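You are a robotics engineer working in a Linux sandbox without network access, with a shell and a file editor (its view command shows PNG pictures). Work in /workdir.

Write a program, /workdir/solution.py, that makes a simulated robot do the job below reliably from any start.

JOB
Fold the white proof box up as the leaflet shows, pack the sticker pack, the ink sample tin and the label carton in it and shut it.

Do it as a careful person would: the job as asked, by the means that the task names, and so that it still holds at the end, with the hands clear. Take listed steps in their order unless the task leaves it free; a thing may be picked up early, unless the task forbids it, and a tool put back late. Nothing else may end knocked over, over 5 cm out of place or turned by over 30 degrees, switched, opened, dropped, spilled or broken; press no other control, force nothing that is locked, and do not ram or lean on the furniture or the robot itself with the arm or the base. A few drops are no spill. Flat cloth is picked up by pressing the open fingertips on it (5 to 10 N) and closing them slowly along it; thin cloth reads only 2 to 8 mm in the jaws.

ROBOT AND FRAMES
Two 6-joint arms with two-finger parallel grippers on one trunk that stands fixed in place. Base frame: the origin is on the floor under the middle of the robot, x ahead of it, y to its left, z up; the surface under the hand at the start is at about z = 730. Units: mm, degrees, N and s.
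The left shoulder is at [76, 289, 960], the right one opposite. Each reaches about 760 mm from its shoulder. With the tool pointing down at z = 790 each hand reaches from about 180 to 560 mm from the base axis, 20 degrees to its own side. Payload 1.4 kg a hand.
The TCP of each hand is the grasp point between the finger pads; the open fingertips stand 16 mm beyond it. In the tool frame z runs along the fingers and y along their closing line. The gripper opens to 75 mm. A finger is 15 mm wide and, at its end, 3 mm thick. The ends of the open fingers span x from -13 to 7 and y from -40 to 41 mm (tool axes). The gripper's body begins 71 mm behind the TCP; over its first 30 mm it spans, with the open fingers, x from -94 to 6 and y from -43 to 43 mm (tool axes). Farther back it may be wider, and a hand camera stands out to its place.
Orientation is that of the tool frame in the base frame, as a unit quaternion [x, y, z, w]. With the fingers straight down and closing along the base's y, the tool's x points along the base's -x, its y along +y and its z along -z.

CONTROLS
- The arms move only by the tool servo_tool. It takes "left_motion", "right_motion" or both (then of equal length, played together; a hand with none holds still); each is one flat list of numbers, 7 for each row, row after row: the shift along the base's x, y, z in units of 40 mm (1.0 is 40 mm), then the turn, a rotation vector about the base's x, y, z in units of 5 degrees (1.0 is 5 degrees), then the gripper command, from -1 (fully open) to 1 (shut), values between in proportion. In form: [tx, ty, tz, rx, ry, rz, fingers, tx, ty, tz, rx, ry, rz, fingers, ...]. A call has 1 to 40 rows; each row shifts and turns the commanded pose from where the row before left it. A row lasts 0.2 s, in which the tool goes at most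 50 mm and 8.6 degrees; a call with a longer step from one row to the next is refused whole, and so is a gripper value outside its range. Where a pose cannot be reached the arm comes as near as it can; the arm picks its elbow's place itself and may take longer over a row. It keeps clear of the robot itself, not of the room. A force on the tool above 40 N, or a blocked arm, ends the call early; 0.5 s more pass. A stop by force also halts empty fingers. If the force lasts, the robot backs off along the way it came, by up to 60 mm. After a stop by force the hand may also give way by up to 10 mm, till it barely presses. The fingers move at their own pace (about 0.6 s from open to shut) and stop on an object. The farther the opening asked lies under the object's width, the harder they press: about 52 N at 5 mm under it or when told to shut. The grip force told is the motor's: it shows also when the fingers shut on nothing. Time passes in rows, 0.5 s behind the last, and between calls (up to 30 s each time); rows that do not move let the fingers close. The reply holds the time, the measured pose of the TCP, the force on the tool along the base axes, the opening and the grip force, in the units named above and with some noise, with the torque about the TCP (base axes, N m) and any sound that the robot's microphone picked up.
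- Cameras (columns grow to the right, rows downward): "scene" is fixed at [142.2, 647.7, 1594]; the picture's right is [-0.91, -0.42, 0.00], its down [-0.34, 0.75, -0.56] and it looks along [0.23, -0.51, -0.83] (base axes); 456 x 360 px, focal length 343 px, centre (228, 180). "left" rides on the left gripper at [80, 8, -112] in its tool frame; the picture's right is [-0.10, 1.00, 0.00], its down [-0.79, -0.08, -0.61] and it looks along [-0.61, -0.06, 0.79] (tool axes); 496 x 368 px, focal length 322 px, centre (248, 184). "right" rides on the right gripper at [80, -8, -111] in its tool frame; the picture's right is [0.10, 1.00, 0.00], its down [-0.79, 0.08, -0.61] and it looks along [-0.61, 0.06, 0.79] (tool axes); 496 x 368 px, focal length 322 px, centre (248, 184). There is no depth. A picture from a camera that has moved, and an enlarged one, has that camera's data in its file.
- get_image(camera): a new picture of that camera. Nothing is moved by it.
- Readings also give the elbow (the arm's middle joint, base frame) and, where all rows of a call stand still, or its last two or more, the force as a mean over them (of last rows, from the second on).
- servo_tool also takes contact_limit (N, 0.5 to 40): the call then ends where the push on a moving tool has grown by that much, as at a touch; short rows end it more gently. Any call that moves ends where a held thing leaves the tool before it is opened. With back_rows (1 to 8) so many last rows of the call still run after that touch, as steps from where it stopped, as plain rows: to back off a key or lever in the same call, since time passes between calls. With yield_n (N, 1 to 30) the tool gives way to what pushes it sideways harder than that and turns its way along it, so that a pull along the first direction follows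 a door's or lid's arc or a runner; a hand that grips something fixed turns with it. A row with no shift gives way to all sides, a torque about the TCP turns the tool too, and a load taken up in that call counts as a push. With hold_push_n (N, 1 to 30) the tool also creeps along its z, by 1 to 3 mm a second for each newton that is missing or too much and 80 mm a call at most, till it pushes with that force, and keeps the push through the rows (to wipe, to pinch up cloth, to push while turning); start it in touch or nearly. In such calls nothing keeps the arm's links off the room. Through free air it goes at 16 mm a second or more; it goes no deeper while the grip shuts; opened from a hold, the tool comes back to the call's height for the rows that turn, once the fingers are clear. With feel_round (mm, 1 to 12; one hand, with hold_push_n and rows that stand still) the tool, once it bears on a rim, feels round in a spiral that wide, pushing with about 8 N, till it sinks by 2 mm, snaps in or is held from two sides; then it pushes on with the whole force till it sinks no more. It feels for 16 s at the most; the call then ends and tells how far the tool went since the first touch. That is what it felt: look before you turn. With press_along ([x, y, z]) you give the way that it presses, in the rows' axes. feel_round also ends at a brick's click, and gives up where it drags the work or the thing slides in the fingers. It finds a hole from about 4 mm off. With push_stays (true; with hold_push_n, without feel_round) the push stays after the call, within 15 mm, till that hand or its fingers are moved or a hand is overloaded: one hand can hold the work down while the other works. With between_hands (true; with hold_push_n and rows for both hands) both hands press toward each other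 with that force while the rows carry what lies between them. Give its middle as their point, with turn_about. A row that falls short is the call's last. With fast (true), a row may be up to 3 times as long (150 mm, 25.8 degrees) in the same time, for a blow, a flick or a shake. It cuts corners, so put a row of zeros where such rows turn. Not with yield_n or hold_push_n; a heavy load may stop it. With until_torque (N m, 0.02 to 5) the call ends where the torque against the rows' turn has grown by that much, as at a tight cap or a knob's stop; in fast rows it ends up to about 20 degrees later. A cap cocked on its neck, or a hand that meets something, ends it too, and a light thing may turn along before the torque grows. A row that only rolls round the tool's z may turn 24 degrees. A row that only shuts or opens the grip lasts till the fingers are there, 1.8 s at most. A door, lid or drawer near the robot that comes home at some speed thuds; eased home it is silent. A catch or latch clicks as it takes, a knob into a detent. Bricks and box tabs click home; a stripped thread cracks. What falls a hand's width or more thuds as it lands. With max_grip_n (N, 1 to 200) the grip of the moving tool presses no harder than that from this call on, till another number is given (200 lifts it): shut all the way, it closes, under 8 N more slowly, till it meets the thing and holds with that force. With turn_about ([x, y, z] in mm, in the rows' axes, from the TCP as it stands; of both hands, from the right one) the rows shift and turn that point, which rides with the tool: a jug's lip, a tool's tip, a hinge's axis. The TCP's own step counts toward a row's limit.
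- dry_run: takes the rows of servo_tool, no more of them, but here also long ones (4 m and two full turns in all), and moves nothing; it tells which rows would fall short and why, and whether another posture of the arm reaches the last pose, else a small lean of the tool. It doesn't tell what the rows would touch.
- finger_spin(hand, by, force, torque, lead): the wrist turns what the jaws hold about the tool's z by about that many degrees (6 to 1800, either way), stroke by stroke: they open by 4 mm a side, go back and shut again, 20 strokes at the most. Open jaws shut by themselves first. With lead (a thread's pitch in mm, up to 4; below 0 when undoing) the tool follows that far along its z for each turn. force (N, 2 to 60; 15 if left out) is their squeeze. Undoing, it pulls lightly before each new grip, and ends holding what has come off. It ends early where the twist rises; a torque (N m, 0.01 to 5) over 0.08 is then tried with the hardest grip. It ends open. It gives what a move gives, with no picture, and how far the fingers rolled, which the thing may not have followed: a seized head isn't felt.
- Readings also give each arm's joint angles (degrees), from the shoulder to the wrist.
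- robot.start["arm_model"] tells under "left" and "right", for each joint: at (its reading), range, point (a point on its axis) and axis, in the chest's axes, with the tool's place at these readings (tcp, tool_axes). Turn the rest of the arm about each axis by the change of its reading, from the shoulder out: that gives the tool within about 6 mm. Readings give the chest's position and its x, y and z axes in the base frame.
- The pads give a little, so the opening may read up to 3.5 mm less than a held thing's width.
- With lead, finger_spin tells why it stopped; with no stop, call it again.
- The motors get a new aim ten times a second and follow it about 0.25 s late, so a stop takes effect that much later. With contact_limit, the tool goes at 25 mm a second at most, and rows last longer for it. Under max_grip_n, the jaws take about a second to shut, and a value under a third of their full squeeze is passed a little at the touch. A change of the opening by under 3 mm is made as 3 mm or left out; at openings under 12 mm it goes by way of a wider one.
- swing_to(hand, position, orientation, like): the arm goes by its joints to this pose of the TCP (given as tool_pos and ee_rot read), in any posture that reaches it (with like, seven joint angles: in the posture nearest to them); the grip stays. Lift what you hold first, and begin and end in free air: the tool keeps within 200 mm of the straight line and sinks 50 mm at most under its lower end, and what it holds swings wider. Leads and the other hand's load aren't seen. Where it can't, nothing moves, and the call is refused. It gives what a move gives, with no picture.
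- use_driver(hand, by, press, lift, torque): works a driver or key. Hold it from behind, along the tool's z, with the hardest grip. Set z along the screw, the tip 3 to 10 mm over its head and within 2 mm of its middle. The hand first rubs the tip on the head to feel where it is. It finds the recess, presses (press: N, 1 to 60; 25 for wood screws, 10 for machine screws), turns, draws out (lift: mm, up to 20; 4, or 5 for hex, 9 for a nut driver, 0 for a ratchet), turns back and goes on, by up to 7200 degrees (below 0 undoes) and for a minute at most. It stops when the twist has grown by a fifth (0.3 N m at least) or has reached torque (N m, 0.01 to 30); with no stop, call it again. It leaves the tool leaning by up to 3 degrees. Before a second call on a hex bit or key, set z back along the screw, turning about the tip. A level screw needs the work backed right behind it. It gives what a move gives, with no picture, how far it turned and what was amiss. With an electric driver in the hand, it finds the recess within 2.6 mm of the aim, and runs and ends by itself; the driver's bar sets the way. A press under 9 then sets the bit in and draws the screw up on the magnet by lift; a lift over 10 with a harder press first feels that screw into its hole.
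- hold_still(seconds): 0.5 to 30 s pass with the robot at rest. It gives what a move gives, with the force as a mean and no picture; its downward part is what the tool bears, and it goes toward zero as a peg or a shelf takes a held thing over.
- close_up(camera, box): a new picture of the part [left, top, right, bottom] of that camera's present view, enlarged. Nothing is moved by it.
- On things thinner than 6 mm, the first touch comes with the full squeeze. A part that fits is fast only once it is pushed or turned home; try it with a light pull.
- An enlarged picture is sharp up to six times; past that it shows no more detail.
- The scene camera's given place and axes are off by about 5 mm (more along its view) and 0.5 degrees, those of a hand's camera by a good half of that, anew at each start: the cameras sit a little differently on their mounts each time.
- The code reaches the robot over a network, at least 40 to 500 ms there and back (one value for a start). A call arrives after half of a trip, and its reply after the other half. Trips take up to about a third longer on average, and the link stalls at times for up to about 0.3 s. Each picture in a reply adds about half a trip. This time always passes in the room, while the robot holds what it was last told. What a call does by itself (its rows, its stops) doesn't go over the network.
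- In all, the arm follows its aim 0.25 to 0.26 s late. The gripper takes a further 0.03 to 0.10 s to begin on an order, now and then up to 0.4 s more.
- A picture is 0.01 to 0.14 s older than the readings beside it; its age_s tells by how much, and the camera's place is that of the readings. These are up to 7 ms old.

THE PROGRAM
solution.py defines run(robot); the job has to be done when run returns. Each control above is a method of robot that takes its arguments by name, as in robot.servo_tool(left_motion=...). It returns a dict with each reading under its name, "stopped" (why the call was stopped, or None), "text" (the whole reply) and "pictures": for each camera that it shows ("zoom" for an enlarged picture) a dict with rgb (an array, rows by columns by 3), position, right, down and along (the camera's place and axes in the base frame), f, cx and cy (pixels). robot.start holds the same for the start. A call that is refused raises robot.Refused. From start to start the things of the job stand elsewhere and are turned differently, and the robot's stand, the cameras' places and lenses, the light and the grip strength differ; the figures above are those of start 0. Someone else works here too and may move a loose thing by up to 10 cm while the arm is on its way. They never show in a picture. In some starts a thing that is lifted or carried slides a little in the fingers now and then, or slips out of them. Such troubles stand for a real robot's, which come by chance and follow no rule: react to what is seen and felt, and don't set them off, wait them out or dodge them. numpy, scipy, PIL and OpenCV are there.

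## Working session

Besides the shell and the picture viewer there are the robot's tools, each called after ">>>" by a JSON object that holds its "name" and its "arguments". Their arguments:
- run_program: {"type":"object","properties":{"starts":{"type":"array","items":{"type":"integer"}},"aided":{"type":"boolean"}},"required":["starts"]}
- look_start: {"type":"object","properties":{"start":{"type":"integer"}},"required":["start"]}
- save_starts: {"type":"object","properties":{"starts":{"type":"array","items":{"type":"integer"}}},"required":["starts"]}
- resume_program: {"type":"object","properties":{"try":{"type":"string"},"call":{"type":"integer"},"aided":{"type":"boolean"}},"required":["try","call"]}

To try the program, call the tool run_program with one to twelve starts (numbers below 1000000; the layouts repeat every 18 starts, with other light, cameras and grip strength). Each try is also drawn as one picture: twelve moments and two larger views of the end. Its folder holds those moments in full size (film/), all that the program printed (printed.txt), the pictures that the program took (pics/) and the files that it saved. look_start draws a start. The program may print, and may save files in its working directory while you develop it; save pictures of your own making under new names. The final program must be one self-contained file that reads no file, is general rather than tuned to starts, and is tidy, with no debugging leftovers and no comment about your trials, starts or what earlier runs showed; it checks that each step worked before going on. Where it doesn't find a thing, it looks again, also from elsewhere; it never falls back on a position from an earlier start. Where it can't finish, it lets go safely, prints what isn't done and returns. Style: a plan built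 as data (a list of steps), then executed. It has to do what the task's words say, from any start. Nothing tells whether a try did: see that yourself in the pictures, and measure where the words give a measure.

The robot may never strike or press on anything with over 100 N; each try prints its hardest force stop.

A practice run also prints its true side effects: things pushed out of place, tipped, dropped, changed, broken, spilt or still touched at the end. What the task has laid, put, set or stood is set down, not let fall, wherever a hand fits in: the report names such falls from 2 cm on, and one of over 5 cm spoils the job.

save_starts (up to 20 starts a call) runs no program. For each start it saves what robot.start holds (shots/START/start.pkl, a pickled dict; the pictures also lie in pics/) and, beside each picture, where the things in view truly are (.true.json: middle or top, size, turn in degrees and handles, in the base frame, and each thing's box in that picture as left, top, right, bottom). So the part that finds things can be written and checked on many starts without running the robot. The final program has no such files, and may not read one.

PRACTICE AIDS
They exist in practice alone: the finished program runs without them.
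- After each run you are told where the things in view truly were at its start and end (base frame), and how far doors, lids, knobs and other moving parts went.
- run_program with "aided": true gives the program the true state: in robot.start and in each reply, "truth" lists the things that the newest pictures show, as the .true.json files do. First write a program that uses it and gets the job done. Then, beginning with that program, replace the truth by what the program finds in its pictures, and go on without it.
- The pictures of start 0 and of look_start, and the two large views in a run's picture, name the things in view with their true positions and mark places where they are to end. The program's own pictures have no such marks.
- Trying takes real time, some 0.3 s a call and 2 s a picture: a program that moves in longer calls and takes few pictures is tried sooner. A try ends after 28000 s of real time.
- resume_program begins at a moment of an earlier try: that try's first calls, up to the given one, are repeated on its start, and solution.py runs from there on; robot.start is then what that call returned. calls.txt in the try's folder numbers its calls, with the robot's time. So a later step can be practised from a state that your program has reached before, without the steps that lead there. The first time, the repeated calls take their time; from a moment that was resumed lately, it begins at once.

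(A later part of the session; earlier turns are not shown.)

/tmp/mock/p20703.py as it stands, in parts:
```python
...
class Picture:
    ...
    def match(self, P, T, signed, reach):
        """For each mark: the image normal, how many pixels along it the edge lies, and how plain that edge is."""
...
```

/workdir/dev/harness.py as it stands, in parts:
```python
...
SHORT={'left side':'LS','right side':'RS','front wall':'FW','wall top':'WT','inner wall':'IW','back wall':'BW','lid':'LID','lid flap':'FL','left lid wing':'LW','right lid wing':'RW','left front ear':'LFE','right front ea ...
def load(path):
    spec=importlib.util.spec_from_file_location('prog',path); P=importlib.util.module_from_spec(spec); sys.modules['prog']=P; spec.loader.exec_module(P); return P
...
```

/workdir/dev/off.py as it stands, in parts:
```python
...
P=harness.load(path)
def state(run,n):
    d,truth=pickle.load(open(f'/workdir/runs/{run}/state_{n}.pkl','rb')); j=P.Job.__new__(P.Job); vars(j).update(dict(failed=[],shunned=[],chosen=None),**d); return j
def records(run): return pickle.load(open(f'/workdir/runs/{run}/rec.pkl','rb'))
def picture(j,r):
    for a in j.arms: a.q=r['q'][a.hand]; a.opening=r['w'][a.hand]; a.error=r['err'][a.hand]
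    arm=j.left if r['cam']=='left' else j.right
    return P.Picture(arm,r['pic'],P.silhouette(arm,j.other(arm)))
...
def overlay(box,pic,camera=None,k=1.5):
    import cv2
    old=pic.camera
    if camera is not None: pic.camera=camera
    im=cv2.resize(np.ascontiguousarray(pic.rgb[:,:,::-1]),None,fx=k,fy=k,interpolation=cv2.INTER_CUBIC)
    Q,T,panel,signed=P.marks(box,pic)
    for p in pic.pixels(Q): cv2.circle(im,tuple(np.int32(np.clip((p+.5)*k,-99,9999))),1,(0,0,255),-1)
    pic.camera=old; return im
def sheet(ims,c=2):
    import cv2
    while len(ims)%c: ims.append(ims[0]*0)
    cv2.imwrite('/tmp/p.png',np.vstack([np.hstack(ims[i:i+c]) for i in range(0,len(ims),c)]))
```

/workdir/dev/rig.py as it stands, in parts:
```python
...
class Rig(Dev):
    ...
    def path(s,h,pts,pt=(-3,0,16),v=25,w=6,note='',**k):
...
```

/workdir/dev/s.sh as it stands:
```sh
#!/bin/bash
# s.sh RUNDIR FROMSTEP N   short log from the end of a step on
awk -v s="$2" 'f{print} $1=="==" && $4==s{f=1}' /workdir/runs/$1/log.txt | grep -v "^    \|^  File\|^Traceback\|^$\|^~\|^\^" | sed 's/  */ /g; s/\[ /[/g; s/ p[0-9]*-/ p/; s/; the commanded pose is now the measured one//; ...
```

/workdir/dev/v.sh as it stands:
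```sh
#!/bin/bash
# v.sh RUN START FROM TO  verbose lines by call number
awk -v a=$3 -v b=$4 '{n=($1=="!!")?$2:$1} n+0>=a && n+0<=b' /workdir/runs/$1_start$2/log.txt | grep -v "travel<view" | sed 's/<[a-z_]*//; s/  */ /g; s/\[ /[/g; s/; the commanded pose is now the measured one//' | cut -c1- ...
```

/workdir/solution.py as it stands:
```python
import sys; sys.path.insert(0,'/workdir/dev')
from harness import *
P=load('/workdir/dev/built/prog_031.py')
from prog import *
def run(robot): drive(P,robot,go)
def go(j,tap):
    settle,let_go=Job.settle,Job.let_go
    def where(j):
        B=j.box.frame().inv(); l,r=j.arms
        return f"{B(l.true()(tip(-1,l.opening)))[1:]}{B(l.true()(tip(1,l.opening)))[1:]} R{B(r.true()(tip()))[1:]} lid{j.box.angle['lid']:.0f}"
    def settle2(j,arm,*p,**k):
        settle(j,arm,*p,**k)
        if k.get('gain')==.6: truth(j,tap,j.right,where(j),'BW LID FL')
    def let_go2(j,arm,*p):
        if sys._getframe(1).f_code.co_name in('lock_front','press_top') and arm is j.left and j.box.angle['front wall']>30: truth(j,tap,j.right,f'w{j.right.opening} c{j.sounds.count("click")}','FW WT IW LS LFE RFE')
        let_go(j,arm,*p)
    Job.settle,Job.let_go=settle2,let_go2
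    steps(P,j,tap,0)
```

```bash
cd /workdir; for s in 18 19 20 21 22 23 25 26 27 30 32 34; do echo -n "$s: "; ls -l --time-style=+%H:%M -tr runs/102_start$s/state_* runs/102_start$s/start.pkl runs/102_start$s/rec.pkl | awk '{n=$7; sub(/.*\//,"",n); sub(/state_/,"",n); sub(/.pkl/,"",n); printf "%s@%s ", n,$6}'; echo; done; grep "^== " runs/102_start21/log.txt; tail -3 runs/102_start21/calls.txt
```

```text
18: start@16:36 118@16:41 188@16:46 280@16:50 396@17:01 1153@17:33 1996@18:10 2082@18:15 2188@18:21 2285@18:26 2325@18:28 2430@18:33 2547@18:39 2661@18:44 rec@18:50 
19: start@16:36 119@16:41 268@16:47 342@16:51 461@16:58 871@17:12 937@17:15 954@17:17 rec@17:18 
20: start@16:36 114@16:41 430@16:54 567@16:59 647@17:03 726@17:07 1013@17:18 1078@17:22 rec@17:26 
21: start@16:36 119@16:41 206@16:45 302@16:49 440@17:01 588@17:09 701@17:14 823@17:19 902@17:22 1014@17:27 1130@17:32 1247@17:37 rec@17:42 
22: start@16:37 119@16:41 219@16:46 310@16:49 344@16:50 469@16:58 528@17:00 552@17:01 577@17:02 867@17:13 967@17:18 1090@17:22 1141@17:24 1256@17:29 1375@17:34 1495@17:39 rec@17:44 
23: start@16:37 118@16:41 232@16:46 375@16:51 391@16:53 529@17:00 1056@17:20 1073@17:21 1090@17:23 rec@17:24 
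25: start@16:36 119@16:41 242@16:47 326@16:50 401@16:55 466@16:58 483@16:59 rec@16:59 
26: start@16:36 111@16:41 216@16:46 310@16:50 430@16:58 585@17:04 676@17:08 747@17:11 797@17:13 905@17:19 1029@17:24 1154@17:30 rec@17:32 
27: start@16:36 119@16:41 207@16:46 317@16:50 446@16:58 559@17:02 584@17:03 601@17:04 rec@17:04 
30: start@16:36 119@16:41 201@16:45 296@16:49 399@16:59 459@17:02 489@17:03 570@17:07 rec@17:09 
32: start@16:36 118@16:40 211@16:45 351@16:50 475@16:58 651@17:04 673@17:05 1217@17:26 rec@17:48 
34: start@16:37 118@16:41 210@16:46 341@16:51 357@16:54 429@16:57 458@16:59 764@17:09 1067@17:19 rec@17:29 
== 119 t194 0 find the blank and map the table
== 206 t396 1 stand the right side up
== 302 t605 2 stand the left side up
== 440 t978 3 turn the four ears in
== 588 t1265 4 roll the front wall over the ears and lock it
== 701 t1548 5 fold the left wing of the lid
== 823 t1841 6 fold the right wing of the lid
== 902 t2009 7 fold the flap of the lid
== 1014 t2292 trouble
== 1130 t2590 trouble
== 1247 t2887 trouble
1366 3187.7 s servo_tool
1367 3189.0 s hold_still
1368 3189.2 s get_image
```

```bash
cd /workdir; dev/s.sh 102_start21 7 14; dev/v.sh 102 21 903 990 | grep -v "dry\|choose\|travel\|settle" | sed 's/ dq.*//' | cut -c1-100 | head -30
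```

```text
 route lift_lid 8/8 [519 43 34.7] -> [460 40 7.5] 4s
 carry[0,0,-1,20] p105 [466 39 8.7] s0 IW=87(98)
 lift_lid[-1,-15] p107 [466 39 8.5] s0 IW=86(98) BW=1(-0) LID=16 FL=59(62)
 swing_lid[40] p109 [465 39 8.6] s0 IW=85(98) BW=-2(-0) LID=25
 swing_lid[40] p111 [465 39 8.5] s0 IW=85(98) BW=-2(-0) LID=27
 swing_lid[40] p113 [465 39 8.4] s0 IW=85(98) BW=-1(-0) LID=29
 swing_lid[40] p115 [465 38 8.4] s0 IW=85(98) BW=-2(-0) LID=31
PRINT Once more, since the lid does not stay up
== 1014 trouble
 swing_lid[40] p117 [464 38 8.4] s0 IW=85(98)
 route swing_lid 7/7 [464 38 8.4] -> [460 0 7.5] 2s
 carry[0,0,-1,0] p118 [462 4 7.5] s0 IW=85(98)
 swing_lid[35] p120 [461 4 7.5] s0 IW=85(98) BW=-2(-0) LID=30
 swing_lid[35] p122 [461 4 7.5] s0 IW=85(98) BW=-3(-0) LID=32
 905 carry l [-91. 1.1 32.8] miss [0.4 0.9 -0.6] w 2.3 F [1. -0. 2.]
 906 carry l [-131. 74.6 71.1] miss [0.6 1.9 -0.3] w 24.4 F [1. -0. -1.]
 914 hold_floor r [-1.6 -25.5 -2.4] miss [-1.6 -1.6 -4.4] w 0.0 F [1. 0. 22.]
 920 lift_lid l [1.3 304. 13.8] miss [1.5 0.3 3.2] w 2.6 F [-1. 0. 0.]
 921 lift_lid l [1.3 226.2 157.7] miss [1.4 -9.6 -0.2] w 2.6 F [-1. 1. -2.]
 923 lift_lid l [-1.1 286.2 134.1] miss [-1. -1.2 5.8] w 35.6 F [-0. 0. -2.]
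 924 let_go r [-0.1 -21.5 1.4] miss [1.7 3.7 4.3] w 0.0 F [-1. -0. 3.]
 925 let_go r [-4.5 -64.6 74.4] miss [-2.9 1.9 -2.6] w 0.0 F [-1. 0. -2.]
 937 hold_floor r [-0.8 -28.1 -2.3] miss [-0.9 -4.2 -4.3] w 0.0 F [0. 1. 23.]
 940 swing_lid l [-0.8 -3.7 163. ] miss [-0.7 1.2 0.3] w 0.0 F [-4. 2. -1.]
 942 swing_lid l [-2.2 268.4 122.2] miss [-2.2 0.7 0.5] w 0.0 F [-2. -1. -0.]
 943 let_go r [0.8 -25.2 1. ] miss [2.2 2.4 3.8] w 0.0 F [-6. -1. 3.]
 944 let_go r [-1.7 -66.9 74.9] miss [-1.2 1.6 -2.5] w 0.0 F [7. 1. -1.]
 956 hold_floor r [0.6 -26.6 -2.8] miss [0.5 -2.7 -4.8] w 0.0 F [-2. 1. 23.]
 959 swing_lid l [-0.2 -3.2 162.5] miss [-0.1 1.6 -0.2] w 0.0 F [-0. 0. 0.]
 961 swing_lid l [-1.3 268.7 120.8] miss [-1.3 1. -0.9] w 0.0 F [-0. -0. -1.]
 962 let_go r [1.9 -23.2 0.8] miss [1.4 2.9 3.2] w 0.0 F [-1. -0. 1.]
 963 let_go r [-1.2 -65. 74.3] miss [-2.2 2.1 -3.4] w 0.0 F [5. 1. -2.]
 975 hold_floor r [1.6 -28. -2.2] miss [1.6 -4. -4.3] w 0.0 F [0. 0. 22.]
 979 swing_lid l [-1.6 -5.9 162.5] miss [-1.6 -1.1 -0.2] w 0.0 F [-4. 2. -1.]
 981 swing_lid l [-1.3 265.9 121.1] miss [-1.2 -1.8 -0.6] w 0.0 F [-1. 0. -1.]
 982 let_go r [0.9 -23.9 1.6] miss [-0.2 3.6 4.3] w 0.0 F [-6. -2. 0.]
 983 let_go r [1.1 -67.9 75.6] miss [-0.1 0.7 -1.7] w 0.0 F [2. -1. -2.]
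```

```bash
cd /workdir; cat > /tmp/a.py <<'E'
import pickle,sys,glob
sys.path.insert(0,'dev')
from harness import SHORT
for r in sys.argv[1:]:
    rec=pickle.load(open(f'runs/{r}/rec.pkl','rb')); last=None; print(r)
    for i,x in enumerate(rec):
        t={k['name'].replace('white proof box ',''):k for k in x['truth'] or []}
        if 'back wall' in t and 'lid flap' in t and t['lid flap']['now']>50:
            s=' '.join(f"{SHORT[k]}={t[k]['now']:.0f}" for k in ('back wall','lid','left back ear','right back ear','left side','right side') if k in t)
            if s!=last and (last is None or n<4): print('  ',i,s); n=1 if last is None else n+1
            last=s
print(t['back wall'])
E
python3 /tmp/a.py 102_start18 102_start21 102_start22 102_start26 095_start7; ls -d runs/08[5-9]* runs/09*
```

```text
102_start18
   185 BW=-0 LID=-0 LBE=81 RBE=82 LS=89 RS=89
   188 BW=7 LID=9 LBE=82 LS=89
   190 BW=6 LID=21 LBE=83 LS=89
   192 BW=6 LID=23 LBE=83 LS=89
102_start21
   101 BW=-0 LID=-0 LBE=73 RBE=82 LS=89 RS=89
   103 BW=0 LID=-0 LBE=73 RBE=82 LS=89 RS=89
   106 BW=-0 LID=17 LBE=74 RBE=82 LS=89
   107 BW=-0 LBE=74 RBE=82 LS=89
102_start22
   126 BW=-0 LID=0 LBE=82 RBE=80 LS=91 RS=89
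   129 BW=7 LID=11 LBE=83 LS=90
   131 BW=6 LID=25 LBE=84 LS=90
   133 BW=6 LID=26 LBE=84 LS=90
102_start26
   91 BW=-0 LID=0 RBE=81 LS=91 RS=89
   94 BW=6 LID=10 LBE=82 LS=89
   96 BW=5 LID=22 LBE=82 LS=89
   98 BW=5 LID=24 LBE=82 LS=89
095_start7
   98 BW=-0 LID=0 LBE=81 RBE=83 LS=89 RS=89
   100 BW=10 LID=3 LBE=83 LS=89
   102 BW=44 LID=17 LBE=85 LS=89
   104 BW=44 LID=17 LBE=85 RBE=85
{'name': 'white proof box back wall', 'centre': [354.0, 244.0, 749.0], 'moves': 'turns', 'axis': [1.0, 0.0, 0.0], 'pivot': [354.0, 225.0, 731.0], 'now': 42.6, 'shut_open': [90.0, 0.0]}
runs/085_start13
runs/086_start13
runs/087_start13
runs/088_start13
runs/089_start13
runs/090_start13
runs/091_start13
runs/092_start13
runs/093_start13
runs/094_start13
runs/095_start0
runs/095_start1
runs/095_start12
runs/095_start14
runs/095_start16
runs/095_start2
runs/095_start3
runs/095_start4
runs/095_start5
runs/095_start7
runs/095_start8
runs/095_start9
runs/096_start5
runs/097_start12
runs/098_start12
runs/099_start12
```

```bash
cd /workdir; cat > dev/stat.py <<'E'
import re,glob,sys,numpy as np
rows=[]
for f in sorted(sum((glob.glob(f'runs/{r}_start*/log.txt') for r in sys.argv[1:]),[])):
    step=-1; pose=None; ang={}; stops=''
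    for l in open(f):
        if l.startswith('=='):
            m=re.match(r'== \d+ t\d+ (\d+)',l)
            if m: step=int(m[1])
            continue
        if l.startswith('    '): continue
        if '!!' in l: stops+='F' if 'force on' in l else 'B' if 'blocked' in l else ''
        m=re.match(r'\s+(\w*)(\[[^]]*\])? p\d+-\d+ t\d+ \[([^]]*)\]',l)
        if not m: continue
        new=np.array(m[3].split(),float); old=dict(ang)
        for k,a,b in re.findall(r'(\w+)=(-?\d+)\((-?\d+)\)',l): ang[k]=int(b)
        key={0:'RS',1:'LS',3:'IW',4:'LW',5:'RW',6:'FL'}.get(step)
        if m[1] in('ratchet','roll','lay') and key and pose is not None: rows.append((key,m[1],f.split('/')[1].replace('_start','.'),pose,m[2],old.get(key,0),ang.get(key,0),np.linalg.norm(new[:2]-pose[:2]),stops))
        pose=new; stops=''
for key in ('RS','LS','IW','LW','RW','FL'):
    print('##',key); last=None
    for r in rows:
        if r[0]!=key: continue
        if r[2]!=last: print('\n' if last else '',r[2],np.round(r[3]).astype(int),r[4],end=' ',sep=' ')
        last=r[2]; print({'ratchet':'','roll':'r','lay':'l'}[r[1]]+str(r[6])+(f'/{r[7]:.0f}' if r[7]>9 else '')+r[8],end=' ')
    print()
E
python3 dev/stat.py 095 102 | sed 's/  */ /g; s/\[ /[/g' | cut -c1-150
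```

```text
## RS
 095.0 [351 162 32] [0,1,52] 11 37 52 r88 
 095.1 [354 172 -17] [0,-1,52] 6 6/15 6/18 6B 28/16 51/15 r80 l81/31 l81/27 
 095.12 [429 154 34] [20,1,52] 12 36 52F r88 
 095.14 [386 234 -20] [0,-1,52] 9B 28B 48 r88/9 
 095.16 [382 235 -18] [0,-1,52] 8 28B 54 r88/9 
 095.2 [310 92 -19] [0,-1,46] 4 4 4 4 4 25/11 49/16 r82 l82 
 095.3 [429 239 -41] [0,-1,52] 7 28B 64 r88 
 095.4 [383 173 -14] [0,1,52] 6 10B 32/11 63 r85 l85/23B 
 095.5 [350 148 -28] [0,-1,52] 7 28B 58B r88 
 095.7 [346 98 -12] [0,1,52] 6 25B 53 r84/9 l84/28B 
 095.8 [390 282 3] [0,1,52] 7 10F 29B 52 r89/16 
 095.9 [384 270 -22] [0,-1,52] 6B 14 37 52 r88 
 102.18 [350 165 32] [0,1,52] 9 36 51 r88 
 102.19 [354 172 -17] [0,-1,52] 8 8/13 13F 37/15 51 r81 l82/33 l86/11 
 102.20 [310 91 -20] [40,-1,52] 3 3 3/15 3 3 3/13 9/10 24 43 60 r78 l78/37B l78/37B l78/24 l78/22 
 102.21 [434 256 -42] [0,-1,52] 7 33 63 r88 
 102.22 [391 161 -14] [0,1,52] 7 7 34 62/9 r87 
 102.23 [345 152 -29] [0,-1,52] 0 8B 29B 57/10B r88 
 102.25 [346 98 -12] [0,1,52] 10B 35 39 46/11B r83 l83 
 102.26 [381 285 3] [0,-1,52] 7 14 31B 58B r84 
 102.27 [384 260 -21] [0,-1,52] 12B 30B 58 r88 
 102.30 [415 122 32] [0,1,52] 13 39 52 r88 
 102.32 [383 236 -20] [0,-1,52] 10B 31B 59B r88 
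 102.34 [382 235 -18] [0,-1,52] 9B 30B 56 r88 
## LS
 095.0 [378 196 30] [20,-1,52] 10 33 51 r82 l82 
 095.1 [397 196 -15] [0,1,46] 0 0 0 0 0 0 0 0 0 0 29 42 48 r82/10 
 095.12 [431 152 35] [-20,-1,46] 12 32 60 r81 l81 l81/27 
 095.14 [415 258 -22] [0,1,40] 21 27 34 34 45 60 r78 l78 l83 
 095.16 [386 236 -18] [-40,-1,52] 0F 25 40 40 49 r80 l80 
 095.2 [378 115 -14] [-40,1,46] 0 0 0 0 0 0 0 0 0 0 0 0 0 26 33 21 35 44 44 38 70 l61 r79/9 l79 l79 
 095.3 [440 238 -42] [0,1,40] 20 36 58 r75 l78 l83 
 095.4 [401 181 -15] [-20,1,46] 24 43 43 60 r76 l80 l83 
 095.5 [376 180 -22] [-40,1,40] 22 39 56 r78 l84 
 095.7 [379 137 -14] [0,1,46] 25 36 44 61 r78 l78 l78 
 095.8 [398 283 3] [0,1,46] 26 48 r75 l75 l75/16 l75/17 
 095.9 [396 278 -22] [-20,-1,46] 5 25 45 r80 l80 l84 
 102.18 [352 165 32] [40,-1,52] 10 34 51 r80 l86 
 102.19 [379 198 -15] [-40,1,46] 24 45 r76 l83 
 102.20 [374 137 -22] [-20,1,46] 5 26 49 r77 l77 l77/21 l77 
 102.21 [437 262 -42] [-20,1,40] 11 29 54 r74 l84 
 102.22 [396 161 -15] [-20,1,46] 24 45F 65 l68/13F l68 l82 
 102.23 [378 181 -23] [-20,1,40] 5 21 38 38 47 r76 l85 
 102.25 [358 98 -22] [-40,1,46] 26 47 r77 l85 
 102.26 [367 284 4] [40,-1,52] 0 25 46 r80 l84 
 102.27 [395 280 -22] [-40,1,40] 20 38F 49 r74 l84F 
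 102.30 [414 120 32] [-20,-1,46] 9 30 58 r78 l86 
 102.32 [417 259 -22] [0,1,40] 10 28 44 64 r75 l75F l85 
 102.34 [396 240 -22] [-40,1,40] 21 38 51 r76 l76 l76/16 l82 
## IW
 095.0 [378 199 1] [-15,-1,46] 22 
 095.1 [395 222 -8] [-15,-1,46] 21 
 095.12 [414 221 0] [-15,-1,46] 11/27 25 
 095.14 [417 253 -25] [-15,-1,44] 20 
 095.16 [403 238 -16] [-15,-1,45] 21 
 095.2 [362 196 -16] [0,-1,40] 0 9/28 21/16 
 095.5 [398 182 -16] [-15,-1,46] 22 
 095.7 [381 144 -6] [0,-1,46] 22 
 095.8 [417 282 1] [-15,-1,46] 17/18 27 
 102.18 [423 222 -15] [-15,-1,45] 22 
 102.19 [388 202 -5] [-15,-1,46] 15/23 25 
 102.20 [388 135 -21] [-15,-1,46] 20/18 
 102.21 [417 263 -8] [-15,-1,45] 16/21 
 102.22 [417 178 -16] [-15,-1,46] 22 
 102.23 [432 175 -27] [-15,-1,43] 21 
 102.26 [381 260 -9] [-15,-1,46] 22 
 102.27 [398 282 -8] [-15,-1,45] 23 
 102.30 [426 202 -15] [-15,-1,46] 22 
 102.32 [424 262 -10] [-15,-1,45] 9/32 23/23F 
 102.34 [420 203 -15] [0,-1,40] 0 
## LW
 095.7 [400 134 0] [0,-1,46] 25 41 41 41 62 r76 l76 l81 l86 
 102.18 [400 180 0] [20,1,40] 22 39 55 r80 l93 
 102.21 [522 82 15] [0,1,40] 23 40 52 r78 l89 
 102.22 [414 239 0] [20,1,40] 21 38 62 r76 l86 
 102.26 [376 246 8] [-20,1,46] 16 37 66 l83 l98 
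## RW
 095.7 [393 136 -3] [0,-1,52] 6 26B 60 r91 
 102.18 [389 181 0] [0,-1,52] 10B 37 68 l72B l95 
 102.21 [522 79 30] [0,1,52] 10 36 65 l65 l79 l99 
 102.22 [396 239 7] [0,-1,52] 0 9B 35 69 l75/11B l91 
 102.26 [377 246 8] [0,-1,52] 4 25B 60 r91 
## FL
 095.7 [387 137 -1] [20,1,52] 28 65 
 102.18 [380 174 5] [20,1,52] 29 66 
 102.21 [513 68 34] [-20,1,46] 15/12 39/10 50 r63 
 102.22 [377 179 1] [20,1,52] 28 59 
 102.26 [377 201 -6] [20,1,52] 28 64 
```

```bash
cd /workdir; cat dev/off.py; cat src/8b_packing.py src/4b_survey.py
```

```text
"""import in a script: P = current sources, state(run,n) -> Job without a robot"""
import sys,os,glob,pickle,numpy as np
sys.path.insert(0,'/workdir/dev'); import harness
from harness import SHORT
os.makedirs('/tmp/mock',exist_ok=True)
code='\n\n'.join(open(f).read() for f in sorted(glob.glob('/workdir/src/[0-9]*.py'))); path=f'/tmp/mock/p{os.getpid()}.py'; open(path,'w').write(code)
P=harness.load(path)
def state(run,n):
    d,truth=pickle.load(open(f'/workdir/runs/{run}/state_{n}.pkl','rb')); j=P.Job.__new__(P.Job); vars(j).update(dict(failed=[],shunned=[],chosen=None),**d); return j
def records(run): return pickle.load(open(f'/workdir/runs/{run}/rec.pkl','rb'))
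def picture(j,r):
    for a in j.arms: a.q=r['q'][a.hand]; a.opening=r['w'][a.hand]; a.error=r['err'][a.hand]
    arm=j.left if r['cam']=='left' else j.right
    return P.Picture(arm,r['pic'],P.silhouette(arm,j.other(arm)))
def angles(r): return {x['name'][16:]:x['now'] for x in r['truth'] if 'now' in x}
def overlay(box,pic,camera=None,k=1.5):
    import cv2
    old=pic.camera
    if camera is not None: pic.camera=camera
    im=cv2.resize(np.ascontiguousarray(pic.rgb[:,:,::-1]),None,fx=k,fy=k,interpolation=cv2.INTER_CUBIC)
    Q,T,panel,signed=P.marks(box,pic)
    for p in pic.pixels(Q): cv2.circle(im,tuple(np.int32(np.clip((p+.5)*k,-99,9999))),1,(0,0,255),-1)
    pic.camera=old; return im
def sheet(ims,c=2):
    import cv2
    while len(ims)%c: ims.append(ims[0]*0)
    cv2.imwrite('/tmp/p.png',np.vstack([np.hstack(ims[i:i+c]) for i in range(0,len(ims),c)]))
# ---------------------------------------------------------------- packing

def grasp(place, turned, lean, tilt):
    """The tool frame that takes an item across its width."""
    x, y, z, yaw = place
    height = 3 + corner_drop(lean) + 10 * cos(lean) + 26 * abs(sin(tilt))
    return planar(x, y, yaw, z) * placed(turn(Z, 90 + turned) @ fingers(tilt, lean), height * Z, tip() - 10 * Z)


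def backed(T, by):
    return T.shifted(-by * T.R[:, 2])


class Packer(Closer):
    """Finding the items and laying them in the box."""

    def inside(self, place):
        return np.abs(self.box.frame().inv()(place[:3])[:2]).max() < 72

    def spot_item(self, name, picture, most=2.5):
        """Notes where an item is, if this picture shows it well enough."""
        place, miss = find_item(name, picture, self.items[name][2])
        if place is not None:
            on_board = cv2.pointPolygonTest(np.float32(self.board[:, :2]), tuple(map(float, place[:2])), False) > 0
            place, miss = find_item(name, picture, BOARD_FLOOR if on_board else TABLE + 3 * self.inside(place))
        if miss < most:
            self.items[name] = place
            self.list_things()
        return miss < most

    def seek_item(self, name):
        """Looks for an item where it was, then in the box and over the table."""
        x, y = self.items[name][:2]
        for spot, distance in (((x, y), 280), ((x, y), 420), (self.box.pose[:2], 350), *((spot, 400) for spot in BESIDE)):
            with suppress(OutOfReach):
                if self.spot_item(name, self.peer(self.right, vec(*spot, TABLE), distance), 3.5):
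                    return
        raise Trouble(f'the {name} is not to be seen')

    @action
    def transfer(self, arm, name):
        """Takes an item and sets it down in the box; gives up where it is not where it was seen or is not held."""
        item, seen = ITEMS[name], self.items[name]
        wide, B = item.width + 16, self.box.frame()

        def grips(turned, lean, tilt, laid):
            goal = (*B((*item.spot, 3)), self.box.pose[2] + laid - turned)
            return grasp(self.items[name], turned, lean, tilt), grasp(goal, turned, lean, tilt)

        def poses(*how):
            take, put = grips(*how)
            return [backed(take, 70), take.shifted(60 * Z), take, put.shifted(66 * Z), put]
        turns = (0, 180) if item.width < item.length else range(0, 360, 30)
        how = yield Reach(arm, product(turns, range(-40, 41, 10), (0, -8, 8), (0, 180)), poses, lambda turned, lean, tilt, laid: .15 * abs(lean) + abs(tilt))
        self.travel(arm, backed(grips(*how)[0], 70), OPEN, tolerance=3)
        self.wait(.5)
        if not self.spot_item(name, self.shoot(arm)) or np.linalg.norm(self.items[name][:2] - seen[:2]) > 20:
            return
        self.items[name][3] = seen[3] + wrap(2 * (self.items[name][3] - seen[3])) / 2 * (item.width < item.length)
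        take, put = grips(*how)
        self.track(arm, backed(take, 44), wide, 1.2, max_grip_n=item.grip)
        self.move(arm, Way(take, speed=8), Way(take, rows=2))
        if arm.miss(take) < 6:
            self.move(arm, Way(None, 0, rows=10))
        if abs(arm.opening - item.width) < 7 and self.move(arm, Way(take.shifted(25 * Z), speed=8)):
            self.travel(arm, put.shifted(62 * Z), tolerance=1.5)
            self.move(arm, Way(put.shifted(5 * Z), speed=10), Way(put, speed=3), Way(put, push=[(tip(), -1.5 * Z)], rows=4))
            self.items[name] = np.r_[B((*item.spot, 3)), self.box.pose[2]]
        T = arm.true(arm.goal)
        self.move(arm, Way(T, wide - 2, rows=4), Way(T.shifted(70 * Z), speed=12))

    @action
    def draw_near(self, arm, name):
        """Presses on an item with the open fingertips and draws it toward the shoulder."""
        x, y, z, yaw = self.items[name]
        toward = unit((arm.chain.points[0] - (x, y, z)) * (1, 1, 0))
        top = vec(x, y, z + ITEMS[name].height + 1) + 8 * toward

        def pose(flip, lean):
            return placed(np.array([-toward, np.cross(toward, Z), Z]).T @ turn(Z, 90) @ fingers(0, lean, flip), top + corner_drop(lean) * Z)
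        T = pose(*(yield Reach(arm, product((1, -1), range(-60, 61, 10)), lambda *how: [pose(*how).shifted(by) for by in (40 * Z, 0, 70 * toward)],
                               lambda flip, lean: .2 * abs(lean))))
        self.travel(arm, T.shifted(20 * Z), 30, tolerance=2)
        down = [(tip(), -5 * Z)]
        self.move(arm, Way(T, speed=6), Way(T, push=down), Way(T.shifted(70 * toward), push=down, speed=6), Way(T.shifted(70 * toward), push=down, rows=2))
        self.let_go(arm)
        self.items[name][:3] += 70 * toward
# ---------------------------------------------------------------- seeing the table and what stands on it

BOARD_FLOOR, BOARD_RIM = TABLE + 9, TABLE + 15
LEAFLET_HEIGHT, LEAFLET_LEAN = 270, 14
Item = namedtuple('Item', 'length width height hues saturation grip spot')     # a round one is as wide as long
ITEMS = {
    'sticker pack': Item(80, 50, 20, (41, 70), .55, 12, (-34, 28)),
    'ink sample tin': Item(52, 52, 28, (-25, 12), .3, 14, (44, 26)),
    'label carton': Item(75, 45, 26, (195, 245), .35, 7, (10, -31)),
}


def near_blank(box, points):
    local = box.frame().inv()(points)
    return np.any([panel_at(local + 8 * vec(cos(a), sin(a), 0)) != 255 for a in range(0, 360, 45)], axis=0)


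def edge_profiles(box, pictures, fans, signed):
    """For each point of these fans of lines on the table: how many pictures show an edge along the line through it."""
    profiles = np.zeros(fans.shape[:-1], np.float32)
    for picture in pictures:
        for profile, lines in zip(profiles, fans):
            profile += picture.evidence(lines[..., None, :], lines[0, 1] - lines[0, 0], np.array(signed), 3)
    return profiles * [~near_blank(box, lines) for lines in fans]


def fan(xs, y, yaws, half, step):
    """Lines on the table through each x at this y, for each of these turns from the y axis."""
    return np.float32([vec(0, y, TABLE) + xs[:, None, None] * X + np.arange(-half, half, step)[:, None] * (turn(Z, yaw) @ Y) for yaw in yaws])


def table_edge(box, pictures):
    """How far ahead of the robot the table begins; where the trunk hides that, the table is known only under the blank's floor."""
    xs = np.arange(100, box.pose[0] - 60, 1.5)
    scores = edge_profiles(box, pictures, fan(xs, 105, np.linspace(-.9, .9, 5), 455, 8), False).sum(2).max(0)
    return xs[scores.argmax()] if scores.max() > 30 else box.pose[0] - 110


def leaflet_points(box, pictures):
    """Points on the face of the leaflet, which stands behind the blank and leans back."""
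    yaws = np.arange(-30, 30.1, .75)
    lines = fan(np.arange(box.pose[0] + 110, 860, 2), 100, yaws, 440, 10)
    profiles = edge_profiles(box, pictures, lines, True)
    scores = uniform_filter1d(profiles, 36, axis=2).max(2)
    best = np.unravel_index(scores.argmax(), scores.shape)
    score, yaw, line, profile = scores[best], yaws[best[0]], lines[best], profiles[best]
    if score < 1:
        return None
    total = np.cumsum(profile - .15 * score)
    first, last = np.unravel_index(np.triu(total - total[:, None]).argmax(), (len(total),) * 2)
    up = turn(Z, yaw) @ vec(sin(LEAFLET_LEAN), 0, cos(LEAFLET_LEAN))
    return np.concatenate([line[max(first - 1, 0):last + 4:3] + h * up for h in np.arange(0, LEAFLET_HEIGHT + 1, 30)])


def colours(picture):
    """Hue, saturation and value, with the camera's colour cast taken out."""
    rgb = picture.rgb.astype(np.float32)
    cast = np.median(rgb[picture.clear > 0], axis=0)
    return cv2.split(cv2.cvtColor(cv2.GaussianBlur(rgb / cast, (0, 0), .8), cv2.COLOR_RGB2HSV))


def blobs(mask):
    """The outlines of a mask's patches, the largest first."""
    outlines = cv2.findContours(np.uint8(mask), cv2.RETR_EXTERNAL, cv2.CHAIN_APPROX_NONE)[0]
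    return [outline[:, 0] for outline in sorted(outlines, key=cv2.contourArea, reverse=True)]


def board_points(pictures, edge):
    """Points round the board on which the things lie."""
    grid = np.dstack(np.meshgrid(np.arange(edge - 20, 900, 3), np.arange(-600, 700, 3), BOARD_FLOOR))
    votes = 0
    for picture in pictures:
        _, saturation, value = colours(picture)
        votes = votes + sample(np.float32(np.where(saturation > .28, 1, -1) * (value > .4)), np.clip(picture.pixels(grid), -9, 999))
    for blob in blobs(tidy(votes > 0, 5, -7))[:1]:
        corners = cv2.boxPoints(cv2.minAreaRect(np.float32(grid[blob[:, 1], blob[:, 0], :2])))
        if 25000 < cv2.contourArea(corners) < 70000:
            return np.insert(along_edges(corners.astype(float), 15), 2, BOARD_RIM, axis=1)


def item_corners(name, place):
    """The corners of an item that stands at x, y, z, turned by an angle."""
    length, width, height = ITEMS[name][:3]
    ring = [(a * length / 2, b * width / 2) for a, b in ((1, 1), (-1, 1), (-1, -1), (1, -1))] if width < length else [
        (length / 2 * cos(a), length / 2 * sin(a)) for a in range(0, 360, 15)]
    x, y, z, yaw = place
    return planar(x, y, yaw, z)([(*corner, z) for z in (height, 0) for corner in ring])


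def find_item(name, picture, floor):
    """Where an item stands, from its coloured outline, and by how many millimetres that outline misses where it is in plain view."""
    height, (low, high), least = ITEMS[name][2:5]
    hue, saturation, value = colours(picture)
    ways, found = np.array([(cos(a), sin(a)) for a in range(0, 360, 15)]).T, []
    for rim in blobs(tidy(((hue - low) % 360 < high - low) & (saturation > least) & (value > .2), -3, 7))[:3]:
        extent, ends = (rim @ ways).max(0) + .8, rim[(rim @ ways).argmax(0)]
        plain = picture.clear[ends[:, 1], ends[:, 0]] > 0
        ray = picture.camera.R @ np.r_[((rim.min(0) + rim.max(0)) / 2 - picture.centre) / picture.f, 1]
        depth = (floor + height / 2 - picture.camera.p[2]) / min(ray[2], -.1)

        def misfit(x):
            beyond = ((picture.pixels(item_corners(name, (*x[:2], floor, x[2]))) @ ways).max(0) - extent) * depth / picture.f
            return np.where(plain, beyond, np.minimum(beyond, 0))
        for yaw in (0, 45, 90, 135) if len(rim) > 50 and plain.mean() > .55 else ():
            fit = least_squares(misfit, np.r_[(picture.camera.p + depth * ray)[:2], yaw], loss='soft_l1')
            found.append((np.insert(fit.x, 2, floor), np.abs(fit.fun).sum() / plain.sum()))
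    return min(found, key=lambda f: f[1], default=(None, np.inf))
```

```bash
cd /workdir; cat > /tmp/a.py <<'E'
import sys; sys.path.insert(0,'dev')
from off import *
j=state('102_start25',326); rec=records('102_start25'); ims=[]
for i in (51,52):
    r=rec[i]; pic=picture(j,r); b=P.Box(*rec[52]['after']); ims.append(overlay(b,pic,k=1.3))
sheet(ims)
E
python3 /tmp/a.py
```

```text
(no output)
```

View /tmp/p.png

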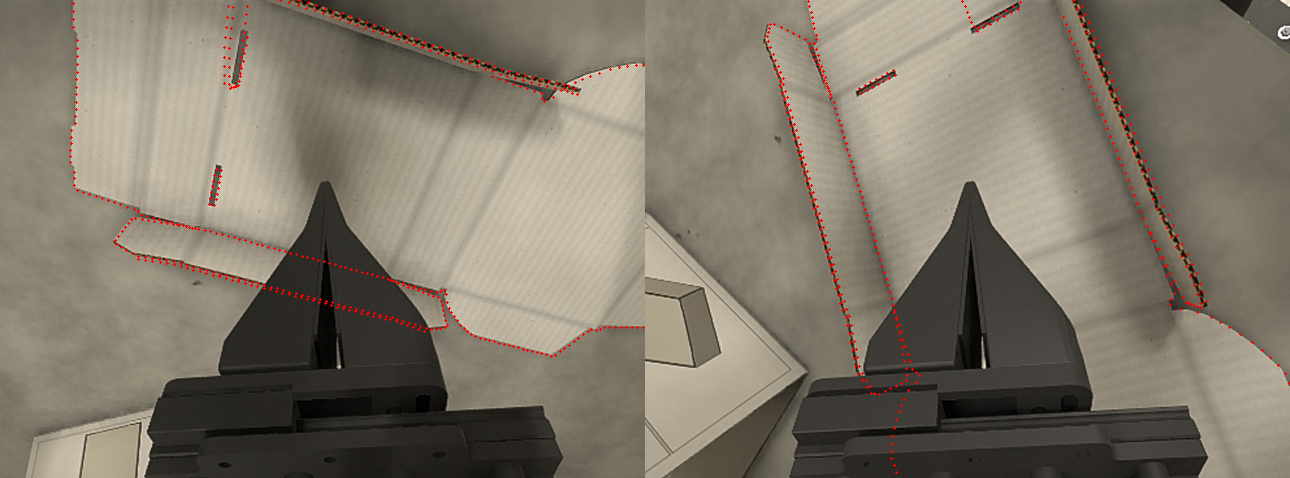

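```bash
cd /workdir; cat dev/ed.py; python3 - <<'E'
import pickle
for run,ids in (('102_start23',(77,79)),('102_start18',(61,62))):
    rec=pickle.load(open(f'runs/{run}/rec.pkl','rb'))
    for i in ids: print(run,i,rec[i]['n'],rec[i].get('after',[None])[0])
E
dev/s.sh 102_start22 3 22
```

```text
def sub(f,a,b,n=1):
    f=f if '/' in f else __import__('glob').glob(f'/workdir/src/{f}_*')[0]
    s=open(f).read(); assert s.count(a)>=1,(f,a); open(f,'w').write(s.replace(a,b) if n==0 else s.replace(a,b,n))
def between(f,a,b,new):
    """replace from the start of a up to (not including) b"""
    f=f if '/' in f else __import__('glob').glob(f'/workdir/src/{f}_*')[0]
    s=open(f).read(); i=s.index(a); k=len(s) if b is None else s.index(b,i+1); open(f,'w').write(s[:i]+new+s[k:])
102_start23 77 560 [424.13242905 197.18667273 -15.83622399]
102_start23 79 597 [425.44006097 207.34412411 -17.6035296 ]
102_start18 61 455 [431.2019198  223.27990013 -18.69119618]
102_start18 62 463 [417.12100173 219.7106539  -15.7904184 ]
 ratchet[-15,-1,46] p66 [415 177 -15.4] s0 RS=79(80) IW=21(22) RFE=85(85)
 lift_front[0,-1] p68 [417 179 -15.6] s0 LS=86(71) FW=52(55) WT=6(1) LFE=80(85)
 why lock_front<attempt no options
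PRINT Once more, since the left hand does not reach
== 528 trouble
 lift_front[0,-1] p70 [416 179 -15.8] s0 LS=87(71) LFE=79(85)
 route hold 1/1 [416 179 -15.8] -> [420 220 -15.] 18s
 carry[0,0,1,0] p72 [450 189 -18.8] s0 LS=84(66) LFE=80(85)
 why lock_front<attempt no options
PRINT Once more, since the left hand does not reach
== 552 trouble
 carry[0,0,1,0] p74 [450 189 -18.9] s0 LS=84(66) IW=19(23)
 route hold 1/1 [450 189 -18.9] -> [420 220 -15.] 11s
 carry[0,0,-1,0] p75 [436 209 -17.7] s0 LS=83(73) IW=19(23) LFE=80(85)
 route hold 1/1 [436 209 -17.7] -> [420 220 -15.] 2s
 carry[0,0,-1,0] p76 [418 219 -15.6] s0 IW=19(23) LFE=83(85)
 why lock_front<attempt no options
PRINT Once more, since the left hand does not reach
== 577 trouble
 carry[0,0,-1,0] p78 [418 219 -15.6] s0.78
 route hold 1/1 [418 219 -15.6] -> [380 220 7.5] 37s
 carry[0,0,-1,20] p79 [384 217 7.1] s0.81
```

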